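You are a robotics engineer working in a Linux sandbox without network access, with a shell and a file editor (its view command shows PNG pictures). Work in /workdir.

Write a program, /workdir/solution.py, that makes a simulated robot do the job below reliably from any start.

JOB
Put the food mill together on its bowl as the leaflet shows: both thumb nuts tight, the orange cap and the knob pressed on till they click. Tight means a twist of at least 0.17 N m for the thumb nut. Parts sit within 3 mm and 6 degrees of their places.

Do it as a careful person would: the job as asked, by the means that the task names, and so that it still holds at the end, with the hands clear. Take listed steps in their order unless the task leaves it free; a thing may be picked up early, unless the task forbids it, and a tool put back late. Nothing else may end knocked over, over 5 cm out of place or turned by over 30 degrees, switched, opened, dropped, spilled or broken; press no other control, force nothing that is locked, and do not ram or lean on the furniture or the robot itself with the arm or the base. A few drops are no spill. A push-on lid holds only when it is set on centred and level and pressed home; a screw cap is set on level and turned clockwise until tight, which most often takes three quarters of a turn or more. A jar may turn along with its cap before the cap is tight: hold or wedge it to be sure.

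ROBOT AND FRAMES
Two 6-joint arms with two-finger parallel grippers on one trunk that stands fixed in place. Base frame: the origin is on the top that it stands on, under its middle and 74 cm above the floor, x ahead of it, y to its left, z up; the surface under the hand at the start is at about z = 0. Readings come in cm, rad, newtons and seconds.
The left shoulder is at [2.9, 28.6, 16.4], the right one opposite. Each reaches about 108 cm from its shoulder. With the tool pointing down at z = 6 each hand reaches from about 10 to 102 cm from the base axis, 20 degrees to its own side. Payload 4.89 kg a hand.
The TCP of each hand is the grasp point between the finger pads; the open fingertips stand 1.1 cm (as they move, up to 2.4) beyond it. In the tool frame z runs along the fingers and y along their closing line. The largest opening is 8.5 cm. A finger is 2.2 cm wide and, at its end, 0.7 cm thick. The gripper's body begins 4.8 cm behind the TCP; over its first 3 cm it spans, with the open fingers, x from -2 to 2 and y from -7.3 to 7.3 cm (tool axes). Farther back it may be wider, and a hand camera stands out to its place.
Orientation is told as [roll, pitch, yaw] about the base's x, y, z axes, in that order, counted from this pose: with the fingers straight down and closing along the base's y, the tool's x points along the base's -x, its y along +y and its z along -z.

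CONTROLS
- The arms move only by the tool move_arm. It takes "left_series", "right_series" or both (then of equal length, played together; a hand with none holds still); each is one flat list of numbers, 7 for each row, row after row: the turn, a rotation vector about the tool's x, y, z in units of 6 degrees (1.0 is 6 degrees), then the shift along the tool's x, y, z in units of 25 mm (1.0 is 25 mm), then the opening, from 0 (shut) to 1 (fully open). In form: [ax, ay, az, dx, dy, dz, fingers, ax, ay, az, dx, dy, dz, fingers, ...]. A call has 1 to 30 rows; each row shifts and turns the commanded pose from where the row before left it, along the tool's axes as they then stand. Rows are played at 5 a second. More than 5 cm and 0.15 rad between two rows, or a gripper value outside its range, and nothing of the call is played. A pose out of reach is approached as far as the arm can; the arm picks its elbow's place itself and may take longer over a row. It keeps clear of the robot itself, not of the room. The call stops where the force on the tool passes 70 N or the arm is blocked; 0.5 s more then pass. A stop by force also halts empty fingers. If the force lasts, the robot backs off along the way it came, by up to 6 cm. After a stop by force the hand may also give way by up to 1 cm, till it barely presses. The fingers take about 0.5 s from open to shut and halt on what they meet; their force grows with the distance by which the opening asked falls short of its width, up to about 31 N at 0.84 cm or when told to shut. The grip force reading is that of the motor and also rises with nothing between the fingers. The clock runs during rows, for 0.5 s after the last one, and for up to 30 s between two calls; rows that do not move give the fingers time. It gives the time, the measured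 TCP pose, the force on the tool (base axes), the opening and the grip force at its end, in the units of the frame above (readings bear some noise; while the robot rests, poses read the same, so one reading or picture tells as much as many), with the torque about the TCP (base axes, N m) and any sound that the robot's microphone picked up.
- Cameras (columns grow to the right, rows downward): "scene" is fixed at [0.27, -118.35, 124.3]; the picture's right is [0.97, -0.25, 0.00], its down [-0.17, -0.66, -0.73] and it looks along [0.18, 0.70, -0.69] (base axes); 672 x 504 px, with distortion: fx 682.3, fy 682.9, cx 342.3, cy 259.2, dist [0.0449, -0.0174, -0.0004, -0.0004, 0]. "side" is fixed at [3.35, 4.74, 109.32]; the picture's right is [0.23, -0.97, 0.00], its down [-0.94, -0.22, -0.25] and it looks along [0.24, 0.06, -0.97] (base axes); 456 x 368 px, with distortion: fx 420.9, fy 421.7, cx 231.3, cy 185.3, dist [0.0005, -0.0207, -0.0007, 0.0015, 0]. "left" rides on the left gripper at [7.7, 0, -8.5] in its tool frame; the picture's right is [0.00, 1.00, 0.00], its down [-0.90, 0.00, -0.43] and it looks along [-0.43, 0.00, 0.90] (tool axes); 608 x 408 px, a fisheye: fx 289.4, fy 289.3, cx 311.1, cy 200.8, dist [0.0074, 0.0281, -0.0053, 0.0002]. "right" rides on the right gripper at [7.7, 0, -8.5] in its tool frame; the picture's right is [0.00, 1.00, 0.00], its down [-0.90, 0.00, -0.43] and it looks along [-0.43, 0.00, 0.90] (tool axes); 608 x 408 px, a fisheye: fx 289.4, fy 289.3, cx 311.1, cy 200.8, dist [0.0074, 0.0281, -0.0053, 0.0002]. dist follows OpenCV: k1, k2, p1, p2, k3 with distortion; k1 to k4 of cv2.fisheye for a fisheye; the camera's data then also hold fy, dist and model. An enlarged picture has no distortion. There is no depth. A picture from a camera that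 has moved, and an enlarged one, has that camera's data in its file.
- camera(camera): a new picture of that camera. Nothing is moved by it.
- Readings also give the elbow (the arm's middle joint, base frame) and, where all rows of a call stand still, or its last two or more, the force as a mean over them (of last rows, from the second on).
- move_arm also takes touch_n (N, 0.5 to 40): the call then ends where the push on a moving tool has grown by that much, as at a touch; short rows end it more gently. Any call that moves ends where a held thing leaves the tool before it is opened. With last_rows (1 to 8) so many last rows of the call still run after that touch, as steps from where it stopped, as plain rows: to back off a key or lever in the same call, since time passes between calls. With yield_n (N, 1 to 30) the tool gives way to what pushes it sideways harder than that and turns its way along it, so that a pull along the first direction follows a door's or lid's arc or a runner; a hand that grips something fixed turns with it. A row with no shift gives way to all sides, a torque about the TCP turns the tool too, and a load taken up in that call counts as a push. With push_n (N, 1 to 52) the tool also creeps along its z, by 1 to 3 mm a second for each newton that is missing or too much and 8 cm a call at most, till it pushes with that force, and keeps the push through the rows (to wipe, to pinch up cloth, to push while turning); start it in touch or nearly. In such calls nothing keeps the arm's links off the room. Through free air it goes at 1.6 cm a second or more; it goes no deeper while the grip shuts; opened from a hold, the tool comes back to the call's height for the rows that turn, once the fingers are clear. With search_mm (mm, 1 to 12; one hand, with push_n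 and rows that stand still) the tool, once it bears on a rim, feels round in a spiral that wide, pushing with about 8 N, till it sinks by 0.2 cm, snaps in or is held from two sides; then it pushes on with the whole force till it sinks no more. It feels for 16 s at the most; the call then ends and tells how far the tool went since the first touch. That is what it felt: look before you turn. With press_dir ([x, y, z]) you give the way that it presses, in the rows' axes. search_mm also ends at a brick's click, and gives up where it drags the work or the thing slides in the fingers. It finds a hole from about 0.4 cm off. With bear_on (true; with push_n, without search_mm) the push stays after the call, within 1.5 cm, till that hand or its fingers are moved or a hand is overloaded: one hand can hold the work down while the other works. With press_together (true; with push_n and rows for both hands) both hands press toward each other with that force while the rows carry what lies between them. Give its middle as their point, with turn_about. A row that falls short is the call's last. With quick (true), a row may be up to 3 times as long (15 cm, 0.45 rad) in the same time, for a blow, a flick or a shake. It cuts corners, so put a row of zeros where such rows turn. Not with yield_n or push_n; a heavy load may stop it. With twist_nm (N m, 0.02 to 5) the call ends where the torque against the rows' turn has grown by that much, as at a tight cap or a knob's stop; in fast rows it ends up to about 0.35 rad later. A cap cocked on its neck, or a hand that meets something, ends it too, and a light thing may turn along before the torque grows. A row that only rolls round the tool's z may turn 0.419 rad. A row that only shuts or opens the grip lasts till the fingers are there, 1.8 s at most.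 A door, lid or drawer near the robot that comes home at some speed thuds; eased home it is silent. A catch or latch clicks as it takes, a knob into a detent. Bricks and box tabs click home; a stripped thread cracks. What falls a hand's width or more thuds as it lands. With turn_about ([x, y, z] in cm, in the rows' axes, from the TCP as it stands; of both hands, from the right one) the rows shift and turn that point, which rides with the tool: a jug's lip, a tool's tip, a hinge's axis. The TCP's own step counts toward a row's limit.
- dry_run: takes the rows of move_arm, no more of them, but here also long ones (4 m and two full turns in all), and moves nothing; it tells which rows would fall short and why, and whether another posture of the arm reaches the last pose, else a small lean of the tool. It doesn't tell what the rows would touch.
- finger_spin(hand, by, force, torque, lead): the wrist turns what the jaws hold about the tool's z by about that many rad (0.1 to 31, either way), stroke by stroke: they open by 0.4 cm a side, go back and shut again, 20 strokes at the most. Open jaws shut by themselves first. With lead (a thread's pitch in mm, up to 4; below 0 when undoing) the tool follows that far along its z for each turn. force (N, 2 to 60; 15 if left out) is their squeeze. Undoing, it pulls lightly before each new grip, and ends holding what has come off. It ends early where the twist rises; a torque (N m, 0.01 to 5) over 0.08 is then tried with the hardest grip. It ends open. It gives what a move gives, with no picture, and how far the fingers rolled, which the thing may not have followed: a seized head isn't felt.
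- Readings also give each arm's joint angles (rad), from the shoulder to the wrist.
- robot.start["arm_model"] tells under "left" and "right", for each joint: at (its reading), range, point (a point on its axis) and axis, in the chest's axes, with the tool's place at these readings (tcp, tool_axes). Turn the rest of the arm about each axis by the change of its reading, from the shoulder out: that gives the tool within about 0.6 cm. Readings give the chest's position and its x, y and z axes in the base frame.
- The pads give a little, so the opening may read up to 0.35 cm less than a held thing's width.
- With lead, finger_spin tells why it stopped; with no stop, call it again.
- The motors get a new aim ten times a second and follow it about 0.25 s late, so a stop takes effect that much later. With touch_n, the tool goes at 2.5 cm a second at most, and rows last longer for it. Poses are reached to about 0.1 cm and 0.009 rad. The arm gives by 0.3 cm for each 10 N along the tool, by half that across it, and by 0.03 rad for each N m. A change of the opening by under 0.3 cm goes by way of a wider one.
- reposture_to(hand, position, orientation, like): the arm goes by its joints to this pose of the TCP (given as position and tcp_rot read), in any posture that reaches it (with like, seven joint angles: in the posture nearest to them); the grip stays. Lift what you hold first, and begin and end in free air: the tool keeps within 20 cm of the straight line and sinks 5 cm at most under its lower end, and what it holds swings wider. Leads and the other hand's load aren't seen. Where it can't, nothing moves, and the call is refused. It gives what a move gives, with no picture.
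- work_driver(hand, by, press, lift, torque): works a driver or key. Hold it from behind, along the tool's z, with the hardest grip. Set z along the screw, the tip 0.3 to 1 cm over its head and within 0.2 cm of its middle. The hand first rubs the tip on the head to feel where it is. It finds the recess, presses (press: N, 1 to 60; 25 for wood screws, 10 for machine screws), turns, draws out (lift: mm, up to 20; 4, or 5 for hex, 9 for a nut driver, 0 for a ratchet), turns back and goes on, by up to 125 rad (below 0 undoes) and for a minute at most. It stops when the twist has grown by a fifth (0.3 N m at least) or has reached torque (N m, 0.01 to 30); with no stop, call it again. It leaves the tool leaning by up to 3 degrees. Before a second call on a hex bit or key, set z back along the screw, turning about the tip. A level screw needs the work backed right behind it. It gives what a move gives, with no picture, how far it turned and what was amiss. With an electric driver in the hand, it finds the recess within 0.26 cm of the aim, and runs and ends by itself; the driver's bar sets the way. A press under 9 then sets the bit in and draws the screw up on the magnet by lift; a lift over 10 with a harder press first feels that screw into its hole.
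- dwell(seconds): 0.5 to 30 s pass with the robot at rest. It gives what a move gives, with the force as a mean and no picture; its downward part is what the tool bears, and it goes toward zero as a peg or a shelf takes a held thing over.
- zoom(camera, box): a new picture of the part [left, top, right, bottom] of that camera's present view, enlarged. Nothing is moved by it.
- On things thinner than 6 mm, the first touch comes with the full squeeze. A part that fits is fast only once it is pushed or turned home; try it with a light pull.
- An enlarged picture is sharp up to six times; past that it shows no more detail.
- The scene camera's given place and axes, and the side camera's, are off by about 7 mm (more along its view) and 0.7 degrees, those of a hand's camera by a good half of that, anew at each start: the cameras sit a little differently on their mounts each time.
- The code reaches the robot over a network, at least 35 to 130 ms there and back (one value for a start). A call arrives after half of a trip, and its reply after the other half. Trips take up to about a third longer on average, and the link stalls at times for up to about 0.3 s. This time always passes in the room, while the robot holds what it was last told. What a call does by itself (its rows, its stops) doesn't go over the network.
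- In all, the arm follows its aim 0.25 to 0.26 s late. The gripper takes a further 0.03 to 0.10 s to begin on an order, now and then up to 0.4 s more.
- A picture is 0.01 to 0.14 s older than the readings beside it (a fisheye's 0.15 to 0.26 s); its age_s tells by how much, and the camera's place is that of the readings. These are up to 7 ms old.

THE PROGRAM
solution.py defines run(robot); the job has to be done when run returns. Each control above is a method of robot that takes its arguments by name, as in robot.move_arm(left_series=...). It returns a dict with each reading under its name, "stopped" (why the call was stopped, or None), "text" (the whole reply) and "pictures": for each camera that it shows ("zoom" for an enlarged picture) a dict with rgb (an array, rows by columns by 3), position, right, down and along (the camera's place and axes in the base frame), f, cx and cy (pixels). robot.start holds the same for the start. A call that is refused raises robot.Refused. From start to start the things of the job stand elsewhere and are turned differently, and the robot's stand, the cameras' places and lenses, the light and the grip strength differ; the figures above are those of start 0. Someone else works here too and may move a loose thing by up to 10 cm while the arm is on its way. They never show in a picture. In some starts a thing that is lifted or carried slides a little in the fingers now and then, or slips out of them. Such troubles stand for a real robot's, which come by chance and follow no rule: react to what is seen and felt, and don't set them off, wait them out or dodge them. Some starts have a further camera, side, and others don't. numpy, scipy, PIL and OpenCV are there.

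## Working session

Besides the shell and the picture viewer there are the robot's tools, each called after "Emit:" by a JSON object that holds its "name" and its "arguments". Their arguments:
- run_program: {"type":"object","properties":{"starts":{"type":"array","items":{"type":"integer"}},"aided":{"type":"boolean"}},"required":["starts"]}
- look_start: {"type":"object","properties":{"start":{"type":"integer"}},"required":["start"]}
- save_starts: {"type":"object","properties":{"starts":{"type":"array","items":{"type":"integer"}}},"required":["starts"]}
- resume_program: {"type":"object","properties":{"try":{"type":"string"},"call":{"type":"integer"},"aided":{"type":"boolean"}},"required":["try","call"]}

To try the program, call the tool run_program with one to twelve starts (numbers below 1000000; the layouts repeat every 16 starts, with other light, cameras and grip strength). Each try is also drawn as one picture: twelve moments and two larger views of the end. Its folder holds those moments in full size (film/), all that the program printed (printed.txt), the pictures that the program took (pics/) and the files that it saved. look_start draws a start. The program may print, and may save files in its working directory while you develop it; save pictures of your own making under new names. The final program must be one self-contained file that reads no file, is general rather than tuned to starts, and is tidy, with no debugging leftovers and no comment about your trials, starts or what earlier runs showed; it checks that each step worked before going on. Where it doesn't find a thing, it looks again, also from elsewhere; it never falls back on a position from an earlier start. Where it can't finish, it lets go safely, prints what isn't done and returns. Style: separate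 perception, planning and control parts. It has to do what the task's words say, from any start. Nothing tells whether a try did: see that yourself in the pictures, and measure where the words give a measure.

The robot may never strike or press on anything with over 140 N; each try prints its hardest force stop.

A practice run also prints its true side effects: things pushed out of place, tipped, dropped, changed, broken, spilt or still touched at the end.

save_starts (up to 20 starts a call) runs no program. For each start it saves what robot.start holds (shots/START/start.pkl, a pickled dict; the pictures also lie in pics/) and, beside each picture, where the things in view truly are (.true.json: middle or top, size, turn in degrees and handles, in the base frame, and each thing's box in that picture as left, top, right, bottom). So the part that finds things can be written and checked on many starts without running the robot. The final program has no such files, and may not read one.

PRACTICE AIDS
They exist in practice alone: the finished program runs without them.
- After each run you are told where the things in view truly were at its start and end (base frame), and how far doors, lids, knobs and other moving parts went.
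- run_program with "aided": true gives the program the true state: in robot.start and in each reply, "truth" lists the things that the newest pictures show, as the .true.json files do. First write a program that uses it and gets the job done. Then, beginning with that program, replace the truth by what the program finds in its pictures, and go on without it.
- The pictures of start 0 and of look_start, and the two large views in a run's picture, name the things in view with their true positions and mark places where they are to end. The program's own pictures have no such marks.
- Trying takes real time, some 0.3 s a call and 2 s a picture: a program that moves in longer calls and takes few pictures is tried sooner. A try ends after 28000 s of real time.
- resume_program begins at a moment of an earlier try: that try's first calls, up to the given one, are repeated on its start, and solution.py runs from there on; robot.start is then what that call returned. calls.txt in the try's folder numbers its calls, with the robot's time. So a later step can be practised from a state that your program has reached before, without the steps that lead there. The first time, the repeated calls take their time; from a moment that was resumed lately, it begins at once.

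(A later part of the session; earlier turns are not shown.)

```bash
cd /workdir && wc -l src/*.py && cat src/s1_geom.py src/s1b_parts.py
```

```text
  183 src/s1_geom.py
  119 src/s1b_parts.py
  477 src/s2_see.py
  360 src/s3_plan.py
  167 src/s4_ctrl.py
  623 src/s5_job.py
 1929 total
"""Assembles the food mill on its bowl, as the leaflet shows.

Lengths are in cm, angles in rad, and a pose is a 4 x 4 matrix in the base frame.
The file has five parts: geometry, perception, planning, control and the job.
"""
import copy
import itertools
import re
from dataclasses import dataclass, replace
from functools import cached_property, partial

import cv2
import numpy as np
from scipy.sparse.csgraph import dijkstra
from scipy.spatial import cKDTree
from scipy.spatial.transform import Rotation


class Trouble(Exception):
    """A step did not work out."""


# =============================================================================
# Geometry: poses, meshes and the parts of the mill
# =============================================================================

UP = np.array([0.0, 0.0, 1.0])


def pose(position=(0, 0, 0), rotation=None):
    matrix = np.eye(4)
    matrix[:3, 3] = position
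    if rotation is not None:
        matrix[:3, :3] = rotation
    return matrix


def shift(x=0.0, y=0.0, z=0.0):
    return pose((x, y, z))


def turn(x=0.0, y=0.0, z=0.0):
    """The pose that turns by the rotation vector (x, y, z)."""
    return pose(rotation=Rotation.from_rotvec([x, y, z]).as_matrix())


def inverse(frame):
    back = frame[:3, :3].T
    return pose(-back @ frame[:3, 3], back)


def apply(frame, points):
    return (frame[:3, :3] @ np.reshape(points, (-1, 3)).T + frame[:3, 3:]).T.reshape(np.shape(points))


def turn_vector(frame):
    return Rotation.from_matrix(frame[:3, :3]).as_rotvec()


def unit(vectors):
    return vectors / np.maximum(np.linalg.norm(vectors, axis=-1, keepdims=True), 1e-12)


def wrap(angle, period=2 * np.pi):
    return (angle + period / 2) % period - period / 2


def yaw_of(frame):
    return np.arctan2(frame[1, 0], frame[0, 0])


def lean_of(frame):
    return np.arccos(np.clip(frame[2, 2], -1, 1))


def upright(position, yaw=0.0):
    return shift(*position) @ turn(z=yaw)


def lathe(profile, sides=48, x=0.0, phase=0.0):
    """Vertex grid of an (r, z) profile, listed anticlockwise, spun about an upright axis."""
    angle = phase + 2 * np.pi * np.arange(sides) / sides
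    r, z = np.array(profile, float).T[:, :, None]
    return np.stack([x + r * np.cos(angle), r * np.sin(angle), z + 0 * angle], -1)


def rod(radius, foot, top, tip=0.0, **placing):
    """Vertex grid of a cylinder whose upper end may taper."""
    end = [(radius, top - 1.5 * tip), (radius - tip, top)] if tip else [(radius, top)]
    return lathe([(0, foot), (radius, foot), *end, (0, top)], **placing)


def ring(radius, z, **placing):
    return lathe([(radius, z)], **placing)[0]


def tube(inner, outer, foot, top, **placing):
    return lathe([(inner, foot), (outer, foot), (outer, top), (inner, top), (inner, foot)], **placing)


def fluted(grid, flutes, depth):
    angle = np.arctan2(grid[..., 1:2], grid[..., :1])
    return grid * (1 - depth * np.sin(flutes * angle / 2) ** 2 * [1, 1, 0])


def block(xs, ys, zs):
    """Vertex grid of a box, given its three ranges."""
    grid = rod(np.sqrt(0.5), *zs, sides=4, phase=np.pi / 4)
    return grid * [np.ptp(xs), np.ptp(ys), 1] + [np.mean(xs), np.mean(ys), 0]


def screw_blade(radii, span, heights, thickness, steps=24):
    """Vertex grid of a blade that winds round the z axis."""
    sections = []
    for angle, z in zip(np.linspace(*span, steps + 1), np.linspace(*heights, steps + 1)):
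        corners = [(radii[0], z - thickness), (radii[0], z), (radii[1], z), (radii[1], z - thickness)]
        sections.append([(r * np.cos(angle), r * np.sin(angle), h) for r, h in corners])
    grid = np.array(sections)
    first, last = (np.broadcast_to(grid[i].mean(0), (1, 4, 3)) for i in (0, -1))
    return np.concatenate([first, grid, last])


class Mesh:
    """Solids given as vertex grids, with the edges that can show in a picture.

    Marks are the rims of holes in a flat top face, given as closed lines.
    """

    def __init__(self, *grids, marks=()):
        triangles, edges, normals, sharp = [], [], [], []
        for grid in grids:
            beside = np.roll(grid, -1, 1)
            a, b, c, d = grid[:-1], beside[:-1], beside[1:], grid[1:]
            face = unit(np.cross(c - a, d - b))
            triangles += [np.stack(t, -2).reshape(-1, 3, 3) for t in ((a, b, c), (a, c, d))]
            rings = len(face) if np.allclose(grid[0], grid[-1]) else len(face) - 1
            for start, end, axis, count in ((b, c, 1, len(face)), (c, d, 0, rings)):
                other = np.roll(face, -1, axis)
                convex = (np.cross(face, other) * (end - start)).sum(-1) > 0
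                edges.append(np.stack([start, end], -2)[:count])
                normals.append(np.stack([face, other], -2)[:count])
                sharp.append((convex & ((face * other).sum(-1) < 0.55))[:count].ravel())
        for line in marks:
            edges.append(np.stack([line, np.roll(line, -1, 0)], 1))
            normals.append(np.broadcast_to(UP, edges[-1].shape))
            sharp.append(np.ones(len(line), bool))
        self.triangles = np.concatenate(triangles)
        self.edges = np.concatenate([e.reshape(-1, 2, 3) for e in edges])
        self.normals = np.concatenate([n.reshape(-1, 2, 3) for n in normals])
        self.sharp = np.concatenate(sharp)
        self.low, self.high = self.edges.min((0, 1)), self.edges.max((0, 1))
        self.middle = (self.low + self.high) / 2
        self.radius = np.linalg.norm(self.edges - self.middle, axis=-1).max()

    @cached_property
    def cloud(self):
        """Points all over the surface, about 3 mm apart."""
        a, b, c = self.triangles.transpose(1, 0, 2)
        counts = np.ceil(20 * np.linalg.norm(np.cross(b - a, c - a), axis=1)).astype(int)
        corners = np.repeat(self.triangles, counts, axis=0)
        shares = np.random.default_rng(0).dirichlet([0.6] * 3, len(corners))
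        points = np.einsum("nk,nkj->nj", shares, corners)
        return points[np.unique(np.round(points / 0.3), axis=0, return_index=True)[1]]

    @cached_property
    def landmarks(self):
        """Eighty surface points, as far from each other as they can be."""
        chosen, apart = [], np.full(len(self.cloud), np.inf)
        for _ in range(80):
            chosen.append(self.cloud[np.argmax(apart)])
            apart = np.minimum(apart, np.linalg.norm(self.cloud - chosen[-1], axis=1))
        return np.array(chosen)

    def contour(self, eye, spacing):
        """Edge numbers and places along them of evenly spread outline and crease points."""
        facing = np.einsum("ekj,ej->ek", self.normals, eye - self.edges.mean(1)) > 0
        shown = np.flatnonzero((facing[:, 0] != facing[:, 1]) | (facing.all(1) & self.sharp))
        along = self.edges[shown, 1] - self.edges[shown, 0]
        length = np.linalg.norm(np.cross(along, unit(eye - self.edges[shown, 0])), axis=1)
        ends = np.cumsum(length)
        stations = np.arange(spacing / 2, ends[-1], spacing)
        index = np.searchsorted(ends, stations)
        return shown[index], 1 - (ends[index] - stations) / length[index]


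@dataclass(eq=False)
class Part:
    """A kind of thing on the bench. Its origin is at the foot of its axis."""

    name: str
    mesh: Mesh
    tints: tuple
    period: float = 0.0  # the turn about its axis that leaves it unchanged; 0 if it is round
    width: float = 0.0  # between the fingers
    grip_height: float = 0.0
    grip_depths: tuple = ()  # how far the fingertips may reach past that height, best first
    travel: float = 0.0  # from first meeting the mill to its seat
    other_rests: tuple = ()  # how it can lie after a fall
    wobble: float = 0.01  # how far it may lean when it stands
    level: float = 0.2  # about how high above the bench it may stand

    @property
    def spread(self):
        """How uncertain its pose is before a fit: along x, y, z and about them."""
        return np.array([0.5, 0.5, 0.3, self.wobble, self.wobble, 0.1 if self.period else 1e-4])


@dataclass(eq=False)
class Thing:
    """One thing on the bench, where it is believed to be and where it belongs."""

    part: Part
    host: object = None
    seat: np.ndarray = None  # its place in the host's frame
    guide: object = None  # what it has to be lined up with on the way there
    post: tuple = None  # where on the guide
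    pose: np.ndarray = None
    score: float = 0.0  # how well that pose fitted the pictures, from 0 to 1
    seated: bool = False

    @property
    def middle(self):
        return apply(self.pose, self.part.mesh.middle)

    @property
    def triangles(self):
        return apply(self.pose, self.part.mesh.triangles)


def lying(height, angle=np.pi / 2):
    return shift(z=height) @ turn(y=angle)


def tray_mesh(length, width, *fittings):
    x, y = length / 2, width / 2
    corners = np.array([[1, 1, 0], [-1, 1, 0], [-1, -1, 0], [1, -1, 0]])
    profile = [(-x, 0), (0, 0), (0, 1.2), (-0.5, 1.2), (-0.6, 0.4), (-y, 0.4)]
    return Mesh(np.array([corners * [max(x + r, 0), max(y + r, 0), 0] + z * UP for r, z in profile]), *fittings)


STUD, CRANK_ARM = 7.7, 4.6
HANDLE = np.array([0, -11.3, 5.25])
HEX = {"sides": 6, "phase": np.pi / 6}

BOWL = Part("bowl", Mesh(lathe(
    [(0, 0), (4.9, 0), (6.03, 3.4), (6.06, 7), (5.7, 6.95), (5.7, 3.4), (5.1, 0.44), (0, 0.44)])), ("cream",))
HOPPER = Part("hopper", Mesh(
    lathe([(4.4, 0), (5.12, 0), (5.42, 1.82), (6.33, 1.82), (6.33, 2.2), (5.45, 2.2), (6.58, 7),
           (6.34, 7), (5, 0.4), (4.4, 0.4), (4.4, 0)]),
    block((6.42, 8.98), (-1.2, 1.2), (6.38, 6.98)), block((-8.98, -6.42), (-1.2, 1.2), (6.38, 6.98)),
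    rod(0.3, 6.9, 8.32, 0.1, sides=16, x=STUD), rod(0.3, 6.9, 8.32, 0.1, sides=16, x=-STUD),
    block((-1.07, 1.07), (-13.5, -6.2), (4.6, 5.9))),
    ("grey", "green"), 2 * np.pi, width=0.3, grip_height=7.0, grip_depths=(2.8,), travel=1.9)
SIEVE = Part("sieve disc", Mesh(rod(4.9, 0, 0.3), rod(0.6, 0.1, 2.5, 0.12, sides=24)),
             ("grey",), width=1.2, grip_height=1.7, grip_depths=(1.0, 0.5), travel=7.0)
PADDLE = Part("paddle", Mesh(
    screw_blade((0.9, 4.6), np.radians([60, 300]), (0.33, 2.17), 0.2), rod(1.1, 0, 2.65, sides=24),
    rod(0.495, 1, 6.92, sides=16), rod(0.46, 6.8, 8.34, **HEX), rod(0.32, 8.2, 9.35, 0.1, sides=16)),
    ("green",), 2 * np.pi, width=1.0, grip_height=5.4, grip_depths=(1.5, 0.8), travel=6.5,
    other_rests=tuple(lying(4.4, 2.08) @ turn(z=a) for a in np.radians([-90, 90, 135, 180, 225])))
SLEEVE = Part("sleeve", Mesh(tube(0.54, 0.88, 0, 3.5, sides=32)),
              ("black",), width=1.76, grip_height=2.3, grip_depths=(1.0, 0.5), travel=6.7,
              other_rests=(lying(0.88),))
BRIDGE = Part("bridge bar", Mesh(
    block((-9.1, 9.1), (-1.2, 1.2), (0, 0.6)),
    marks=[ring(0.53, 0.6), ring(0.38, 0.6, x=STUD), ring(0.38, 0.6, x=-STUD)]),
    ("grey",), np.pi, width=2.4, grip_height=0.3, grip_depths=(0.7, 0.1), travel=3.1, level=1.0)
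NUT = Part("thumb nut", Mesh(fluted(tube(0.36, 1.24, 0.4, 1.6), 12, 0.08), tube(0.36, 0.7, 0, 0.42, sides=24)),
           ("green",), np.pi / 6, width=2.4, grip_height=1.1, grip_depths=(0.75, 0.45, 0.15), travel=0.8,
           other_rests=(lying(1.2), lying(1.6, np.pi)))
CRANK = Part("crank", Mesh(
    rod(1.1, 0, 1.43, sides=32), block((0.7, 5.7), (-0.78, 0.78), (0.72, 1.33)),
    rod(0.39, 1.2, 2.85, 0.1, sides=16, x=CRANK_ARM), marks=[ring(0.5, 1.43, **HEX)]),
    ("grey",), 2 * np.pi, width=2.2, grip_height=0.9, grip_depths=(0.65, 0.3), travel=2.5, wobble=0.12, level=0.5)
CAP = Part("orange cap", Mesh(lathe([(0, 0), (0.9, 0), (0.9, 1.45), (0.85, 1.56), (0.75, 1.6), (0, 1.6)], 32)),
           ("orange",), width=1.8, grip_height=1.1, grip_depths=(0.8, 0.45, 0.15), travel=1.0,
           other_rests=(lying(0.9), lying(1.6, np.pi)))
KNOB = Part("knob", Mesh(lathe([(0, 0), (1.22, 0), (1.24, 2.8), (1.1, 3.05), (0.7, 3.22), (0, 3.3)], 32)),
            ("green",), width=2.45, grip_height=1.9, grip_depths=(1.3, 0.5), travel=1.5,
            other_rests=(lying(1.23),))
LARGE_TRAY = Part("large tray", tray_mesh(30, 22), ("blue",), np.pi, level=0.0)
SMALL_TRAY = Part("small tray", tray_mesh(
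    25, 22, block((7.25, 7.8), (0.4, 2.7), (0.4, 1.0)),
    *(block((x - 0.4, x + 0.4), (-4.8, -1.2), (0.4, 1.3)) for x in (-4.5, 4.5)),
    *(rod(radius, 0.4, top, 0.1, sides=12) + [x, y, 0]
      for x, y, radius, top in ((-5.5, 4.5, 0.5, 2.3), (2.5, 7, 0.45, 2.0), (3, 1.5, 0.3, 1.4)))), ("blue",), 2 * np.pi, level=0.0)
TRAYS = (LARGE_TRAY, SMALL_TRAY)


def mill_things():
    """The bowl and the parts that go on it, in the leaflet's order."""
    bowl = Thing(BOWL)
    hopper = Thing(HOPPER, bowl, shift(z=5.2), bowl, (0, 0, 7))
    sieve = Thing(SIEVE, hopper, shift(z=0.4), hopper, (0, 0, 0.4))
    paddle = Thing(PADDLE, sieve, shift(z=0.3), sieve, (0, 0, 2))
    sleeve = Thing(SLEEVE, paddle, shift(z=2.65), paddle, (0, 0, 8))
    bridge = Thing(BRIDGE, hopper, shift(z=7.0), paddle, (0, 0, 8))
    nuts = [Thing(NUT, hopper, shift(x, 0, 7.6), hopper, (x, 0, 8)) for x in (STUD, -STUD)]
    crank = Thing(CRANK, paddle, shift(z=6.92), paddle, (0, 0, 8))
    cap = Thing(CAP, crank, shift(z=1.43), paddle, (0, 0, 9))
    knob = Thing(KNOB, crank, shift(CRANK_ARM, 0, 1.33), crank, (CRANK_ARM, 0, 2.4))
    return [bowl, hopper, sieve, paddle, sleeve, bridge, *nuts, crank, cap, knob]
```

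```bash
cd /workdir && cat src/s2_see.py
```

```text
# =============================================================================
# Perception: cameras, contour fitting, calibration and search
# =============================================================================

CAMERA_MOUNT = shift(7.68, 0, -8.44) @ turn(y=-0.445) @ turn(z=np.pi / 2)
TONE_MIX = np.array([[0.3, 0.5, 0.2], [1, 0, -1], [-0.5, 1, -0.5]], np.float32)
WOOD_TONE = np.array([4.7, 0.51, 0.05])


class Optics:
    """What is learnt about a hand's camera: where it sits and how the bench's wood looks in it."""

    def __init__(self):
        self.mount, self.wood = CAMERA_MOUNT, WOOD_TONE

    def balance(self, views):
        tones = np.concatenate([view.tones[::4, ::4].reshape(-1, 3) for view in views])
        wooden = (np.abs(tones - WOOD_TONE) < [1, 0.25, 0.08]).all(1)
        if wooden.any():
            self.wood = np.median(tones[wooden], 0)


class View:
    """An enlarged (pinhole) picture with the pose of the tool that took it."""

    def __init__(self, picture, tool, optics, screen, arms):
        self.rgb = np.ascontiguousarray(picture["rgb"])
        self.f = picture["f"]
        self.centre = np.array([picture["cx"], picture["cy"]])
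        self.size = np.array(self.rgb.shape[1::-1])
        self.tool, self.optics = tool, optics
        self.screen = screen  # triangles of the hand and its load
        self.arms = arms  # balls that fill the rest of the robot

    @property
    def camera(self):
        return self.tool @ self.optics.mount

    @property
    def eye(self):
        return self.camera[:3, 3]

    def project(self, points):
        local = apply(inverse(self.camera), points)
        return self.f * local[..., :2] / np.maximum(local[..., 2:], 1e-3) + self.centre

    def rays(self, pixels):
        flat = (np.asarray(pixels, float) - self.centre) / self.f
        return np.concatenate([flat, np.ones_like(flat[..., :1])], -1) @ self.camera[:3, :3].T

    def on_level(self, pixels, height):
        rays = self.rays(pixels)
        return self.eye + rays * (height - self.eye[2]) / np.minimum(rays[..., 2:], -1e-6)

    def scale(self, point):
        """Pixels for each cm at that point."""
        return self.f / max(apply(inverse(self.camera), point)[2], 1.0)

    def contains(self, pixels, border=2):
        return ((pixels >= border) & (pixels < self.size - 1 - border)).all(-1)

    @property
    def coarse_pixels(self):
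        return np.stack(np.meshgrid(*(np.arange(2, size, 4) for size in self.size)), -1)

    def enlarged(self, coarse_mask):
        return cv2.resize(coarse_mask.astype(np.uint8), self.size.tolist(), interpolation=cv2.INTER_NEAREST) > 0

    def brush(self, width):
        """A square for cv2's filters that covers so many cm of the bench."""
        side = width * self.scale(self.on_level(self.size / 2, 2.0))
        return np.ones((2 * int(side / 2) + 1,) * 2, np.uint8)

    @cached_property
    def tones(self):
        """Log brightness, red against blue, and green against both: shadows touch only the first."""
        return cv2.transform(np.log(cv2.GaussianBlur(self.rgb.astype(np.float32), (0, 0), 1) + 8), TONE_MIX)

    @cached_property
    def tints(self):
        light, red, green = cv2.split(self.tones - self.optics.wood.astype(np.float32))
        yellow = green - 0.12 * red
        dark = cv2.morphologyEx(light, cv2.MORPH_BLACKHAT, self.brush(4.5)) > 0.45
        return {"wood": (np.abs(red) < 0.25) & (np.abs(yellow) < 0.035),
                "cream": (np.abs(red + 0.1) < 0.3) & (yellow > 0.035) & (yellow < 0.18) & (light > -0.8),
                "green": (yellow > 0.18) & (red < 0.3),
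                "orange": (red > 0.4) & (green < 0.3),
                "grey": (np.abs(red + 0.47) < 0.185) & (green < 0.03) & (light > -0.65),
                "blue": (red < -0.62) & (green < 0.05),
                "black": dark & (green < 0.1) & (red < 0.25)}

    def tinted(self, part):
        return np.any([self.tints[tint] for tint in part.tints], 0)

    def silhouette(self, triangles):
        a, b, c = apply(inverse(self.camera), triangles).transpose(1, 0, 2)
        shown = ((np.cross(b - a, c - a) * a).sum(1) < 0) & (np.min([a, b, c], 0)[:, 2] > 1)
        mask = np.zeros(self.size[::-1], np.uint8)
        for corners in np.round(8 * self.project(triangles[shown])).astype(np.int32):
            cv2.fillConvexPoly(mask, corners, 1, shift=3)
        return mask

    @cached_property
    def past_arms(self):
        """The pixels that no arm covers."""
        rays = unit(self.rays(self.coarse_pixels))
        towards = self.arms[:, :3] - self.eye
        sine = np.minimum((self.arms[:, 3] + 0.8) / np.linalg.norm(towards, axis=1), 1)
        return self.enlarged((rays @ unit(towards).T < np.sqrt(1 - sine ** 2)).all(-1))

    @cached_property
    def past_robot(self):
        return self.past_arms & (cv2.dilate(self.silhouette(self.screen), self.brush(0.8)) == 0)


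def sample(image, pixels, beyond=None):
    """The image's values at the pixels. Outside it they are `beyond`, or else those of its border."""
    flat = np.asarray(pixels, np.float32).reshape(-1, 2)
    rows = np.pad(flat, ((0, -len(flat) % 1024), (0, 0))).reshape(-1, 1024, 2)
    border = cv2.BORDER_REPLICATE if beyond is None else cv2.BORDER_CONSTANT
    values = cv2.remap(np.asarray(image, np.float32), rows, None, cv2.INTER_LINEAR, None, border, beyond or 0)
    return values.reshape(-1, *image.shape[2:])[:len(flat)].reshape(pixels.shape[:-1] + image.shape[2:])


def hidden(view, points, triangles, slack=0.015):
    """Which points lie behind one of the triangles (all in the base frame)."""
    corners = apply(inverse(view.camera), triangles)
    local = apply(inverse(view.camera), points)
    a, b, c = corners.transpose(1, 0, 2)
    normal = np.cross(b - a, c - a)
    reach = np.einsum("ij,ij->i", normal, a)
    front = reach < -1e-9
    a, b, c, normal, reach = a[front], b[front], c[front], normal[front], reach[front]
    rays = unit(local)
    inside = np.ones((len(points), len(a)), bool)
    for first, second in ((a, b), (b, c), (c, a)):
        inside &= rays @ unit(np.cross(second, first)).T > 2e-5
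    point, face = np.nonzero(inside)
    depth = reach[face] / np.einsum("ij,ij->i", rays[point], normal[face])
    behind = np.zeros(len(points), bool)
    behind[point[depth < np.linalg.norm(local[point], axis=1) - slack]] = True
    return behind


class Outline:
    """The contour points of a mesh that one view shows, in the mesh's own frame."""

    def __init__(self, mesh, frame, view, others=(), count=400):
        self.view = view
        eye = apply(inverse(frame), view.eye)
        spacing = max(3 / view.scale(apply(frame, mesh.middle)), 6 * np.ptp(mesh.edges) / count)
        edge, share = mesh.contour(eye, spacing)
        along = mesh.edges[edge, 1] - mesh.edges[edge, 0]
        points = mesh.edges[edge, 0] + share[:, None] * along
        world = apply(frame, points)
        sight = world.mean(0) - view.eye
        in_line = [other.triangles for other in others if np.linalg.norm(np.cross(other.middle - view.eye, unit(sight)))
                   < other.part.mesh.radius + mesh.radius]
        triangles = np.concatenate([apply(frame, mesh.triangles), view.screen, *in_line])
        pixels = view.project(world)
        shown = view.contains(pixels, 4) & (sample(view.past_arms, pixels) > 0.5) & ~hidden(view, world, triangles)
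        self.points, self.edge, self.share = points[shown], edge[shown], share[shown]
        ahead = view.project(apply(frame, self.points + 0.01 * unit(along[shown])))
        self.along = unit(ahead - self.pixels(frame))
        self.across = self.along[:, ::-1] * [1, -1]

    def pixels(self, frame):
        return self.view.project(apply(frame, self.points))

    def find_edges(self, frame, reach, weights, keep=4):
        """Looks across the contour for edges: their offsets in pixels and their strengths."""
        self.anchor = self.pixels(frame)
        offsets = np.arange(-reach - 2, reach + 3)
        pixels = (self.anchor[:, None, None] + offsets[:, None, None] * self.across[:, None, None]
                  + np.array([-2, 0, 2])[:, None] * self.along[:, None, None])
        profile = sample(self.view.tones, pixels).mean(2)
        slope = np.linalg.norm((profile[:, 2:] - profile[:, :-2]) * weights, axis=-1)
        left, middle, right = slope[:, :-2], slope[:, 1:-1], slope[:, 2:]
        peaks = np.where((middle >= left) & (middle > right), middle, 0)
        place = offsets[2:-2] + 0.5 * (left - right) / np.minimum(left - 2 * middle + right, -1e-9)
        best = np.argsort(-peaks, axis=1)[:, :keep]
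        strength = np.take_along_axis(peaks, best, 1)
        self.strength = strength ** 2 / (strength ** 2 + 0.07 ** 2)
        self.strength *= np.sqrt(strength / (strength.max(1, keepdims=True, initial=0) + 1e-9))
        self.found = np.where(strength > 0, np.take_along_axis(place, best, 1), 0)

    def offsets(self, frame):
        return ((self.pixels(frame) - self.anchor) * self.across).sum(1)

    def match(self, frame, width):
        """For each point, the miss to its likeliest edge and the weight that this deserves."""
        miss = self.found - self.offsets(frame)[:, None]
        weight = self.strength * np.exp(-0.5 * (miss / width) ** 2)
        best = weight.argmax(1)[:, None]
        return np.take_along_axis(miss, best, 1)[:, 0], np.take_along_axis(weight, best, 1)[:, 0]


def nudged(frame, step, basis):
    """The pose after a shift and a small turn, both given in the basis frame."""
    return basis @ shift(*step[:3]) @ turn(*step[3:6]) @ inverse(basis) @ frame


def track(part, placing, spread, views, reach, others=()):
    """Finds the parameters of `placing(parameters, view)` that lay the part's contours on edges.

    `spread` is their uncertainty about zero, `reach` is how far the edges are looked for,
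    and `others` are things that may hide some of it.
    Also returns, for each view, the share of the contour that was found.
    """
    spread = np.asarray(spread, float)
    step = np.zeros(len(spread))
    for span in (reach, reach / 2.5, 0.0):
        tracked = []
        for view in views:
            frame = placing(step, view)
            outline = Outline(part.mesh, frame, view, others)
            if len(outline.points) >= 8:
                window = max(5, int(span * view.scale(apply(frame, part.mesh.middle))))
                outline.find_edges(frame, window, (0.6, 2, 3) if part.tints[0] in ("green", "orange") else (1, 2, 2))
                slope = [outline.offsets(placing(step + probe, view)) / 1e-4 for probe in 1e-4 * np.eye(len(step))]
                tracked.append((outline, window, np.transpose(slope)))
        for narrowing in (0.7, 0.7, 0.5, 0.5, 0.35, 0.35, 0.3, 0.3):
            normal, pull = np.diag(spread ** -2.0), -step / spread ** 2
            for outline, window, slope in tracked:
                miss, weight = outline.match(placing(step, outline.view), narrowing * window)
                weight = weight * 25 / len(miss)
                normal += slope.T @ (slope * weight[:, None])
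                pull += slope.T @ (weight * miss)
            step = step + np.linalg.solve(normal, pull)
    shares = {o.view: o.match(placing(step, o.view), 2.0)[1].mean() for o, _, _ in tracked}
    return step, np.array([shares.get(view, 0.0) for view in views])


def fit_pose(part, guess, views, spread, reach=0.4, others=(), basis=None):
    """The part's pose in the views, and the share of its contour that each of them shows.

    The spread is along and about the axes of the basis, or else the base's, at the part's middle.
    """
    if basis is None:
        basis = pose(apply(guess, part.mesh.middle))
    step, shares = track(part, lambda step, _: nudged(guess, step, basis), spread, views, reach, others)
    return nudged(guess, step, basis), shares


def fit_best(part, guesses, views, spread, enough=0.7, **options):
    """The best of the fits from several guesses, the likeliest first, and its mean share."""
    best = None, -1.0
    for guess in guesses:
        frame, shares = fit_pose(part, guess, views, spread, **options)
        if shares.mean() > best[1] + 0.03:
            best = frame, shares.mean()
        if best[1] > enough:
            break
    return best


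def fit_mount(bowl, views):
    """Where the camera sits on the hand, where the bowl stands, and the share of its contour found."""
    def mount_at(step):
        return CAMERA_MOUNT @ shift(*step[:3]) @ turn(*step[3:6])

    best = None, None, -1.0
    for first in np.array([(0, 0, 0), *np.diag([0.5, 0.5, 0.7])[::-1], *np.diag([-0.5, -0.5, -0.7])[::-1]]):
        offset = np.pad(first, (0, 3))

        def placing(step, view):
            camera = view.tool @ mount_at(offset + step[:6])
            return view.camera @ inverse(camera) @ shift(*step[6:]) @ bowl

        step, shares = track(BOWL, placing, [0.4, 0.4, 0.4, 0.01, 0.01, 0.01, 1, 1, 0.02], views, reach=1.0)
        if shares.mean() > best[2]:
            best = mount_at(offset + step[:6]), shift(*step[6:]) @ bowl, shares.mean()
        if best[2] > 0.7:
            break
    return best


class Search:
    """Finds parts by their colour and shape in those pixels of the views that nothing else explains."""

    UNKNOWN = 0.35  # the worth of a pixel that cannot be seen
    LEAST_SCORE = 0.45

    def __init__(self, views, room, known=(), floor=0.0):
        self.views, self.known, self.floor = views, [], floor
        self.open = {view: view.past_robot & room.bench_in(view) for view in views}
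        for thing in known:
            self.explain(thing)

    def explain(self, thing):
        self.known.append(thing)
        for view in self.views:
            covered = cv2.dilate(view.silhouette(thing.triangles), view.brush(0.8)) > 0
            self.open[view] &= ~(covered & view.tinted(thing.part))

    def seeds(self, part):
        """The middles of those patches of the part's colour that are large enough."""
        patches = []
        for view in self.views:
            mask = (view.tints[part.tints[0]] & self.open[view]).astype(np.uint8)
            mask = cv2.morphologyEx(mask, cv2.MORPH_OPEN, view.brush(0.45))
            _, _, stats, middles = cv2.connectedComponentsWithStats(mask)
            for count, point in zip(stats[1:, 4], view.on_level(middles[1:], part.mesh.cloud[:, 2].mean() + self.floor + part.level)):
                share = count / view.scale(point) ** 2 / part.mesh.radius ** 2
                if share > 0.12:
                    patches.append((abs(np.log(share / 1.5)), point))
        seeds = []
        for _, point in sorted(patches, key=lambda patch: patch[0]):
            if all(np.linalg.norm(point - seed) > 0.6 * part.mesh.radius for seed in seeds):
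                seeds.append(point)
        return seeds[:20]

    def align(self, part, rest, seed, evidence):
        """Poses near the seed that lie in that way and cover the most of the part's colour.

        There is one for each quarter turn, since a part can look much the same turned round.
        """
        x, y, z = apply(rest, part.mesh.landmarks).T
        step = part.mesh.radius / 7

        def best(place, offsets, yaws):
            trials = np.array(list(itertools.product(place[0] + offsets, place[1] + offsets, [part.level], yaws)))
            cos, sin = np.cos(trials[:, 3:]), np.sin(trials[:, 3:])
            points = np.stack([cos * x - sin * y, sin * x + cos * y, z + 0 * cos], -1) + trials[:, None, :3]
            worth = sum(sample(image, view.project(points), self.UNKNOWN).mean(1) for view, image in evidence)
            return trials[np.argmax(worth)]

        period = 2 * np.pi if np.sin(lean_of(rest)) > 0.3 else part.period * (part.period > 1)
        frames = []
        for yaws in np.array_split(np.arange(0, period + 0.01, 0.08), max(round(2 * period / np.pi), 1)):
            start = seed - apply(turn(z=yaws.mean()) @ rest, part.mesh.cloud.mean(0))
            place = best(start, np.arange(-5, 6) * step, yaws[::2])
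            for fineness in (0.6, 0.3, 0.15):
                place = best(place, np.arange(-2, 3) * fineness * step, yaws)
            frames.append(upright(place[:3], place[3]) @ rest)
        return frames

    def polish(self, part, frame, rest, views):
        """The pose that fits the contours while the part stays on the bench, and its score."""
        reach = 0.3 + part.mesh.radius / 12
        frame, shares = fit_pose(part, frame, views, part.spread, reach, self.known)
        level = frame[2, 3] - rest[2, 3]
        if not -0.15 < level < 0.6 + part.level:
            frame = shift(z=np.clip(level, 0, 0.3 + part.level) - level) @ frame
            frame, shares = fit_pose(part, frame, views, part.spread * [1, 1, 0.01, 1, 1, 1], reach, self.known)
        share = np.average(shares, weights=shares + 1e-9)
        if part is HOPPER:
            handle = apply(frame, HANDLE)
            share *= 0.6 + 0.4 * max(sample(view.tints["green"], view.project(handle), 0) for view in views)
        likelihood = 1.0 if lean_of(rest) < 0.1 else 0.85
        return likelihood * share * np.sqrt(max(self.agreement(part, frame, views), 0)), frame

    def agreement(self, part, frame, views):
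        """How much more of the part's colour is inside its silhouettes than round them."""
        counts = np.zeros((2, 2))
        for view in views:
            inside = view.silhouette(apply(frame, part.mesh.triangles))
            around = cv2.dilate(inside, view.brush(1.0 + 0.1 * part.mesh.radius)) - inside
            tinted = view.tinted(part)
            for count, area in zip(counts, (inside, around)):
                area = (area > 0) & self.open[view]
                count += np.array([tinted[area].sum(), area.sum()]) / view.scale(frame[:3, 3]) ** 2
        inside, around = counts[:, 0] / (counts[:, 1] + 0.1 * part.mesh.radius ** 2)
        return inside - around

    def showing(self, point, radius):
        """Up to four views that show the most of what is round the point."""
        probes = point + radius * np.concatenate([ring(0.7, 0, sides=8), [[0, 0, 0]]])
        shares = [sample(self.open[view], view.project(probes), 0).mean() for view in self.views]
        ranks = np.argsort([-share * view.scale(point) for share, view in zip(shares, self.views)])
        return [self.views[rank] for rank in ranks[:4] if shares[rank] > 0.25]

    def candidates(self, part, near):
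        """Scored poses of the part, best first. Other ways to lie are tried if it is not found standing."""
        seeds = [seed for seed in self.seeds(part) if near is None or np.linalg.norm((seed - near)[:2]) < 15]
        images = {view: cv2.blur(np.where(self.open[view], view.tinted(part), self.UNKNOWN).astype(np.float32),
                                 view.brush(0.1 * part.mesh.radius).shape) for view in self.views}
        found = []
        for seed in seeds:
            views = self.showing(seed, part.mesh.radius)
            here = [(0.0, None)]
            for rest in (np.eye(4), *part.other_rests) if views else ():
                rest = shift(z=self.floor) @ rest
                frames = self.align(part, rest, seed, [(view, images[view]) for view in views])
                rough = [self.agreement(part, frame, views) for frame in frames]
                here += [self.polish(part, frame, rest, views) for frame, agreement in zip(frames, rough)
                         if agreement > max(0.25, 0.75 * max(rough))]
                if not 0 < max(score for score, _ in here) < 0.6:
                    break
            found.append(max(here, key=lambda entry: entry[0]))
        return sorted((entry for entry in found if entry[0] > self.LEAST_SCORE), key=lambda entry: -entry[0])

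    def find(self, things, near=None):
        """Gives each thing its likeliest pose, or None. Things that look alike share out the patches."""
        def looks(thing):
            return thing.part in TRAYS, -round(thing.part.mesh.radius / 1.3 - 0.4), thing.part.tints

        for _, alike in itertools.groupby(sorted(things, key=looks), looks):
            alike = list(alike)
            options = {part: self.candidates(part, near)[:4] + [(0.0, None)] for part in {t.part for t in alike}}

            def worth(choice):
                places = [frame[:2, 3] for _, frame in choice if frame is not None]
                apart = all(np.linalg.norm(a - b) > 1.8 for a, b in itertools.combinations(places, 2))
                return apart * sum(score for score, _ in choice)

            for thing, (score, frame) in zip(alike, max(itertools.product(*(options[t.part] for t in alike)), key=worth)):
                thing.pose, thing.score = frame, score
                if frame is not None:
                    self.explain(thing)


class Room:
    """The fixed surroundings. Until they are measured, they are taken to be close."""

    SILL_DEPTH, SILL_HEIGHTS = 22.5, (35.0, 39.0)
    LEAFLET_SIZE, LEAFLET_LEAN = (42.0, 32.7), 0.625

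    def __init__(self):
        self.back, self.left, self.right = 62.0, 62.0, -60.0
        self.clutter = 10.0  # how high things that are not yet found may stand
        self.leaflet = None  # the middle of its foot edge, with x pointing to the wall

    def measure(self, views):
        """Finds the walls and the leaflet from where the bench's wood ends."""
        xs, ys = np.arange(0, 100, 0.5), np.arange(-60, 100, 0.5)
        cells = np.stack([*np.meshgrid(xs, ys), np.zeros((len(ys), len(xs)))], -1)
        wood = np.zeros(cells.shape[:2], np.uint8)
        for view in views:
            wooden = view.tints["wood"] & (view.tones[..., 0] > view.optics.wood[0] - 1.3)
            seen = sample(wooden & view.past_robot, view.project(cells), 0) > 0.5
            wood |= cv2.morphologyEx(seen.astype(np.uint8), cv2.MORPH_OPEN, np.ones((3, 3)))
        if wood.mean() < 0.1:
            raise Trouble("the bench is not in view")
        self.back = xs[wood.sum(0) > 16].max()
        self.left = ys[wood.sum(1) > 12].max()
        half = self.LEAFLET_SIZE[0] / 2
        front, sides = np.linspace(-half, half, 40), np.linspace(0, 10, 15)
        edge = np.array([(0, y, -1, 0) for y in front] + [(x, s * half, 0, s) for x in sides for s in (-1, 1)])
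        trials = np.array(list(itertools.product(np.arange(self.back - 28, self.back - 14, 0.5),
                                                 np.arange(-25, 35, 0.5), np.radians(np.arange(-6, 7)))))
        score = 0
        for outward, worth in ((0.6, 1), (1.8, 0.5), (-0.6, -2), (-3, -2)):
            points = (edge[:, :2] + outward * edge[:, 2:]) @ [1, 1j] * np.exp(1j * trials[:, 2:])
            points += trials[:, :1] + 1j * trials[:, 1:2]
            score += worth * sample(wood, 2 * np.stack([points.real - xs[0], points.imag - ys[0]], -1)).mean(1)
        x, y, yaw = trials[np.argmax(score)]
        self.leaflet = upright((x, y, 0), yaw)

    def bench_in(self, view):
        """The pixels whose rays reach the free part of the bench."""
        pixels = view.coarse_pixels
        x, y, _ = np.moveaxis(view.on_level(pixels, 0), -1, 0)
        free = (x > 0) & (x < self.back - 0.5) & (y < self.left - 0.5) & (y > -62) & ((x > 9) | (np.abs(y) > 6.5))
        face = inverse(self.leaflet @ turn(y=self.LEAFLET_LEAN))
        eye, rays = apply(face, view.eye), view.rays(pixels) @ face[:3, :3].T
        hit = eye - rays * eye[0] / np.maximum(rays[..., :1], 1e-6)
        free &= (np.abs(hit[..., 1]) > self.LEAFLET_SIZE[0] / 2 + 1.5) | (hit[..., 2] < -0.7)
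        return view.enlarged(free)

    def boxes(self):
        """Frames with the lower and upper corners of the solid boxes in them."""
        far, base = 300, np.eye(4)
        boxes = [(base, (-far, -far, -far), (far, far, self.clutter)),
                 (base, (self.back - 0.5, -far, 0), (far, far, far)),
                 (base, (-far, self.left - 1, 0), (far, far, far)),
                 (base, (-far, -far, 0), (far, self.right, 9)),
                 (base, (self.back - self.SILL_DEPTH, -far, self.SILL_HEIGHTS[0]), (far, far, self.SILL_HEIGHTS[1])),
                 (base, (-far, -6, 0), (9, 6, 11)), (base, (-far, -4, 0), (3, 4, far))]
        width, length = self.LEAFLET_SIZE
        if self.leaflet is None:
            foot, width = shift(x=self.back - self.SILL_DEPTH), far
        else:
            foot = self.leaflet
        face = foot @ turn(y=self.LEAFLET_LEAN)
        return boxes + [(face, (-0.3, -width / 2 - 0.5, 0), (20, width / 2 + 0.5, length + 0.5))]
```

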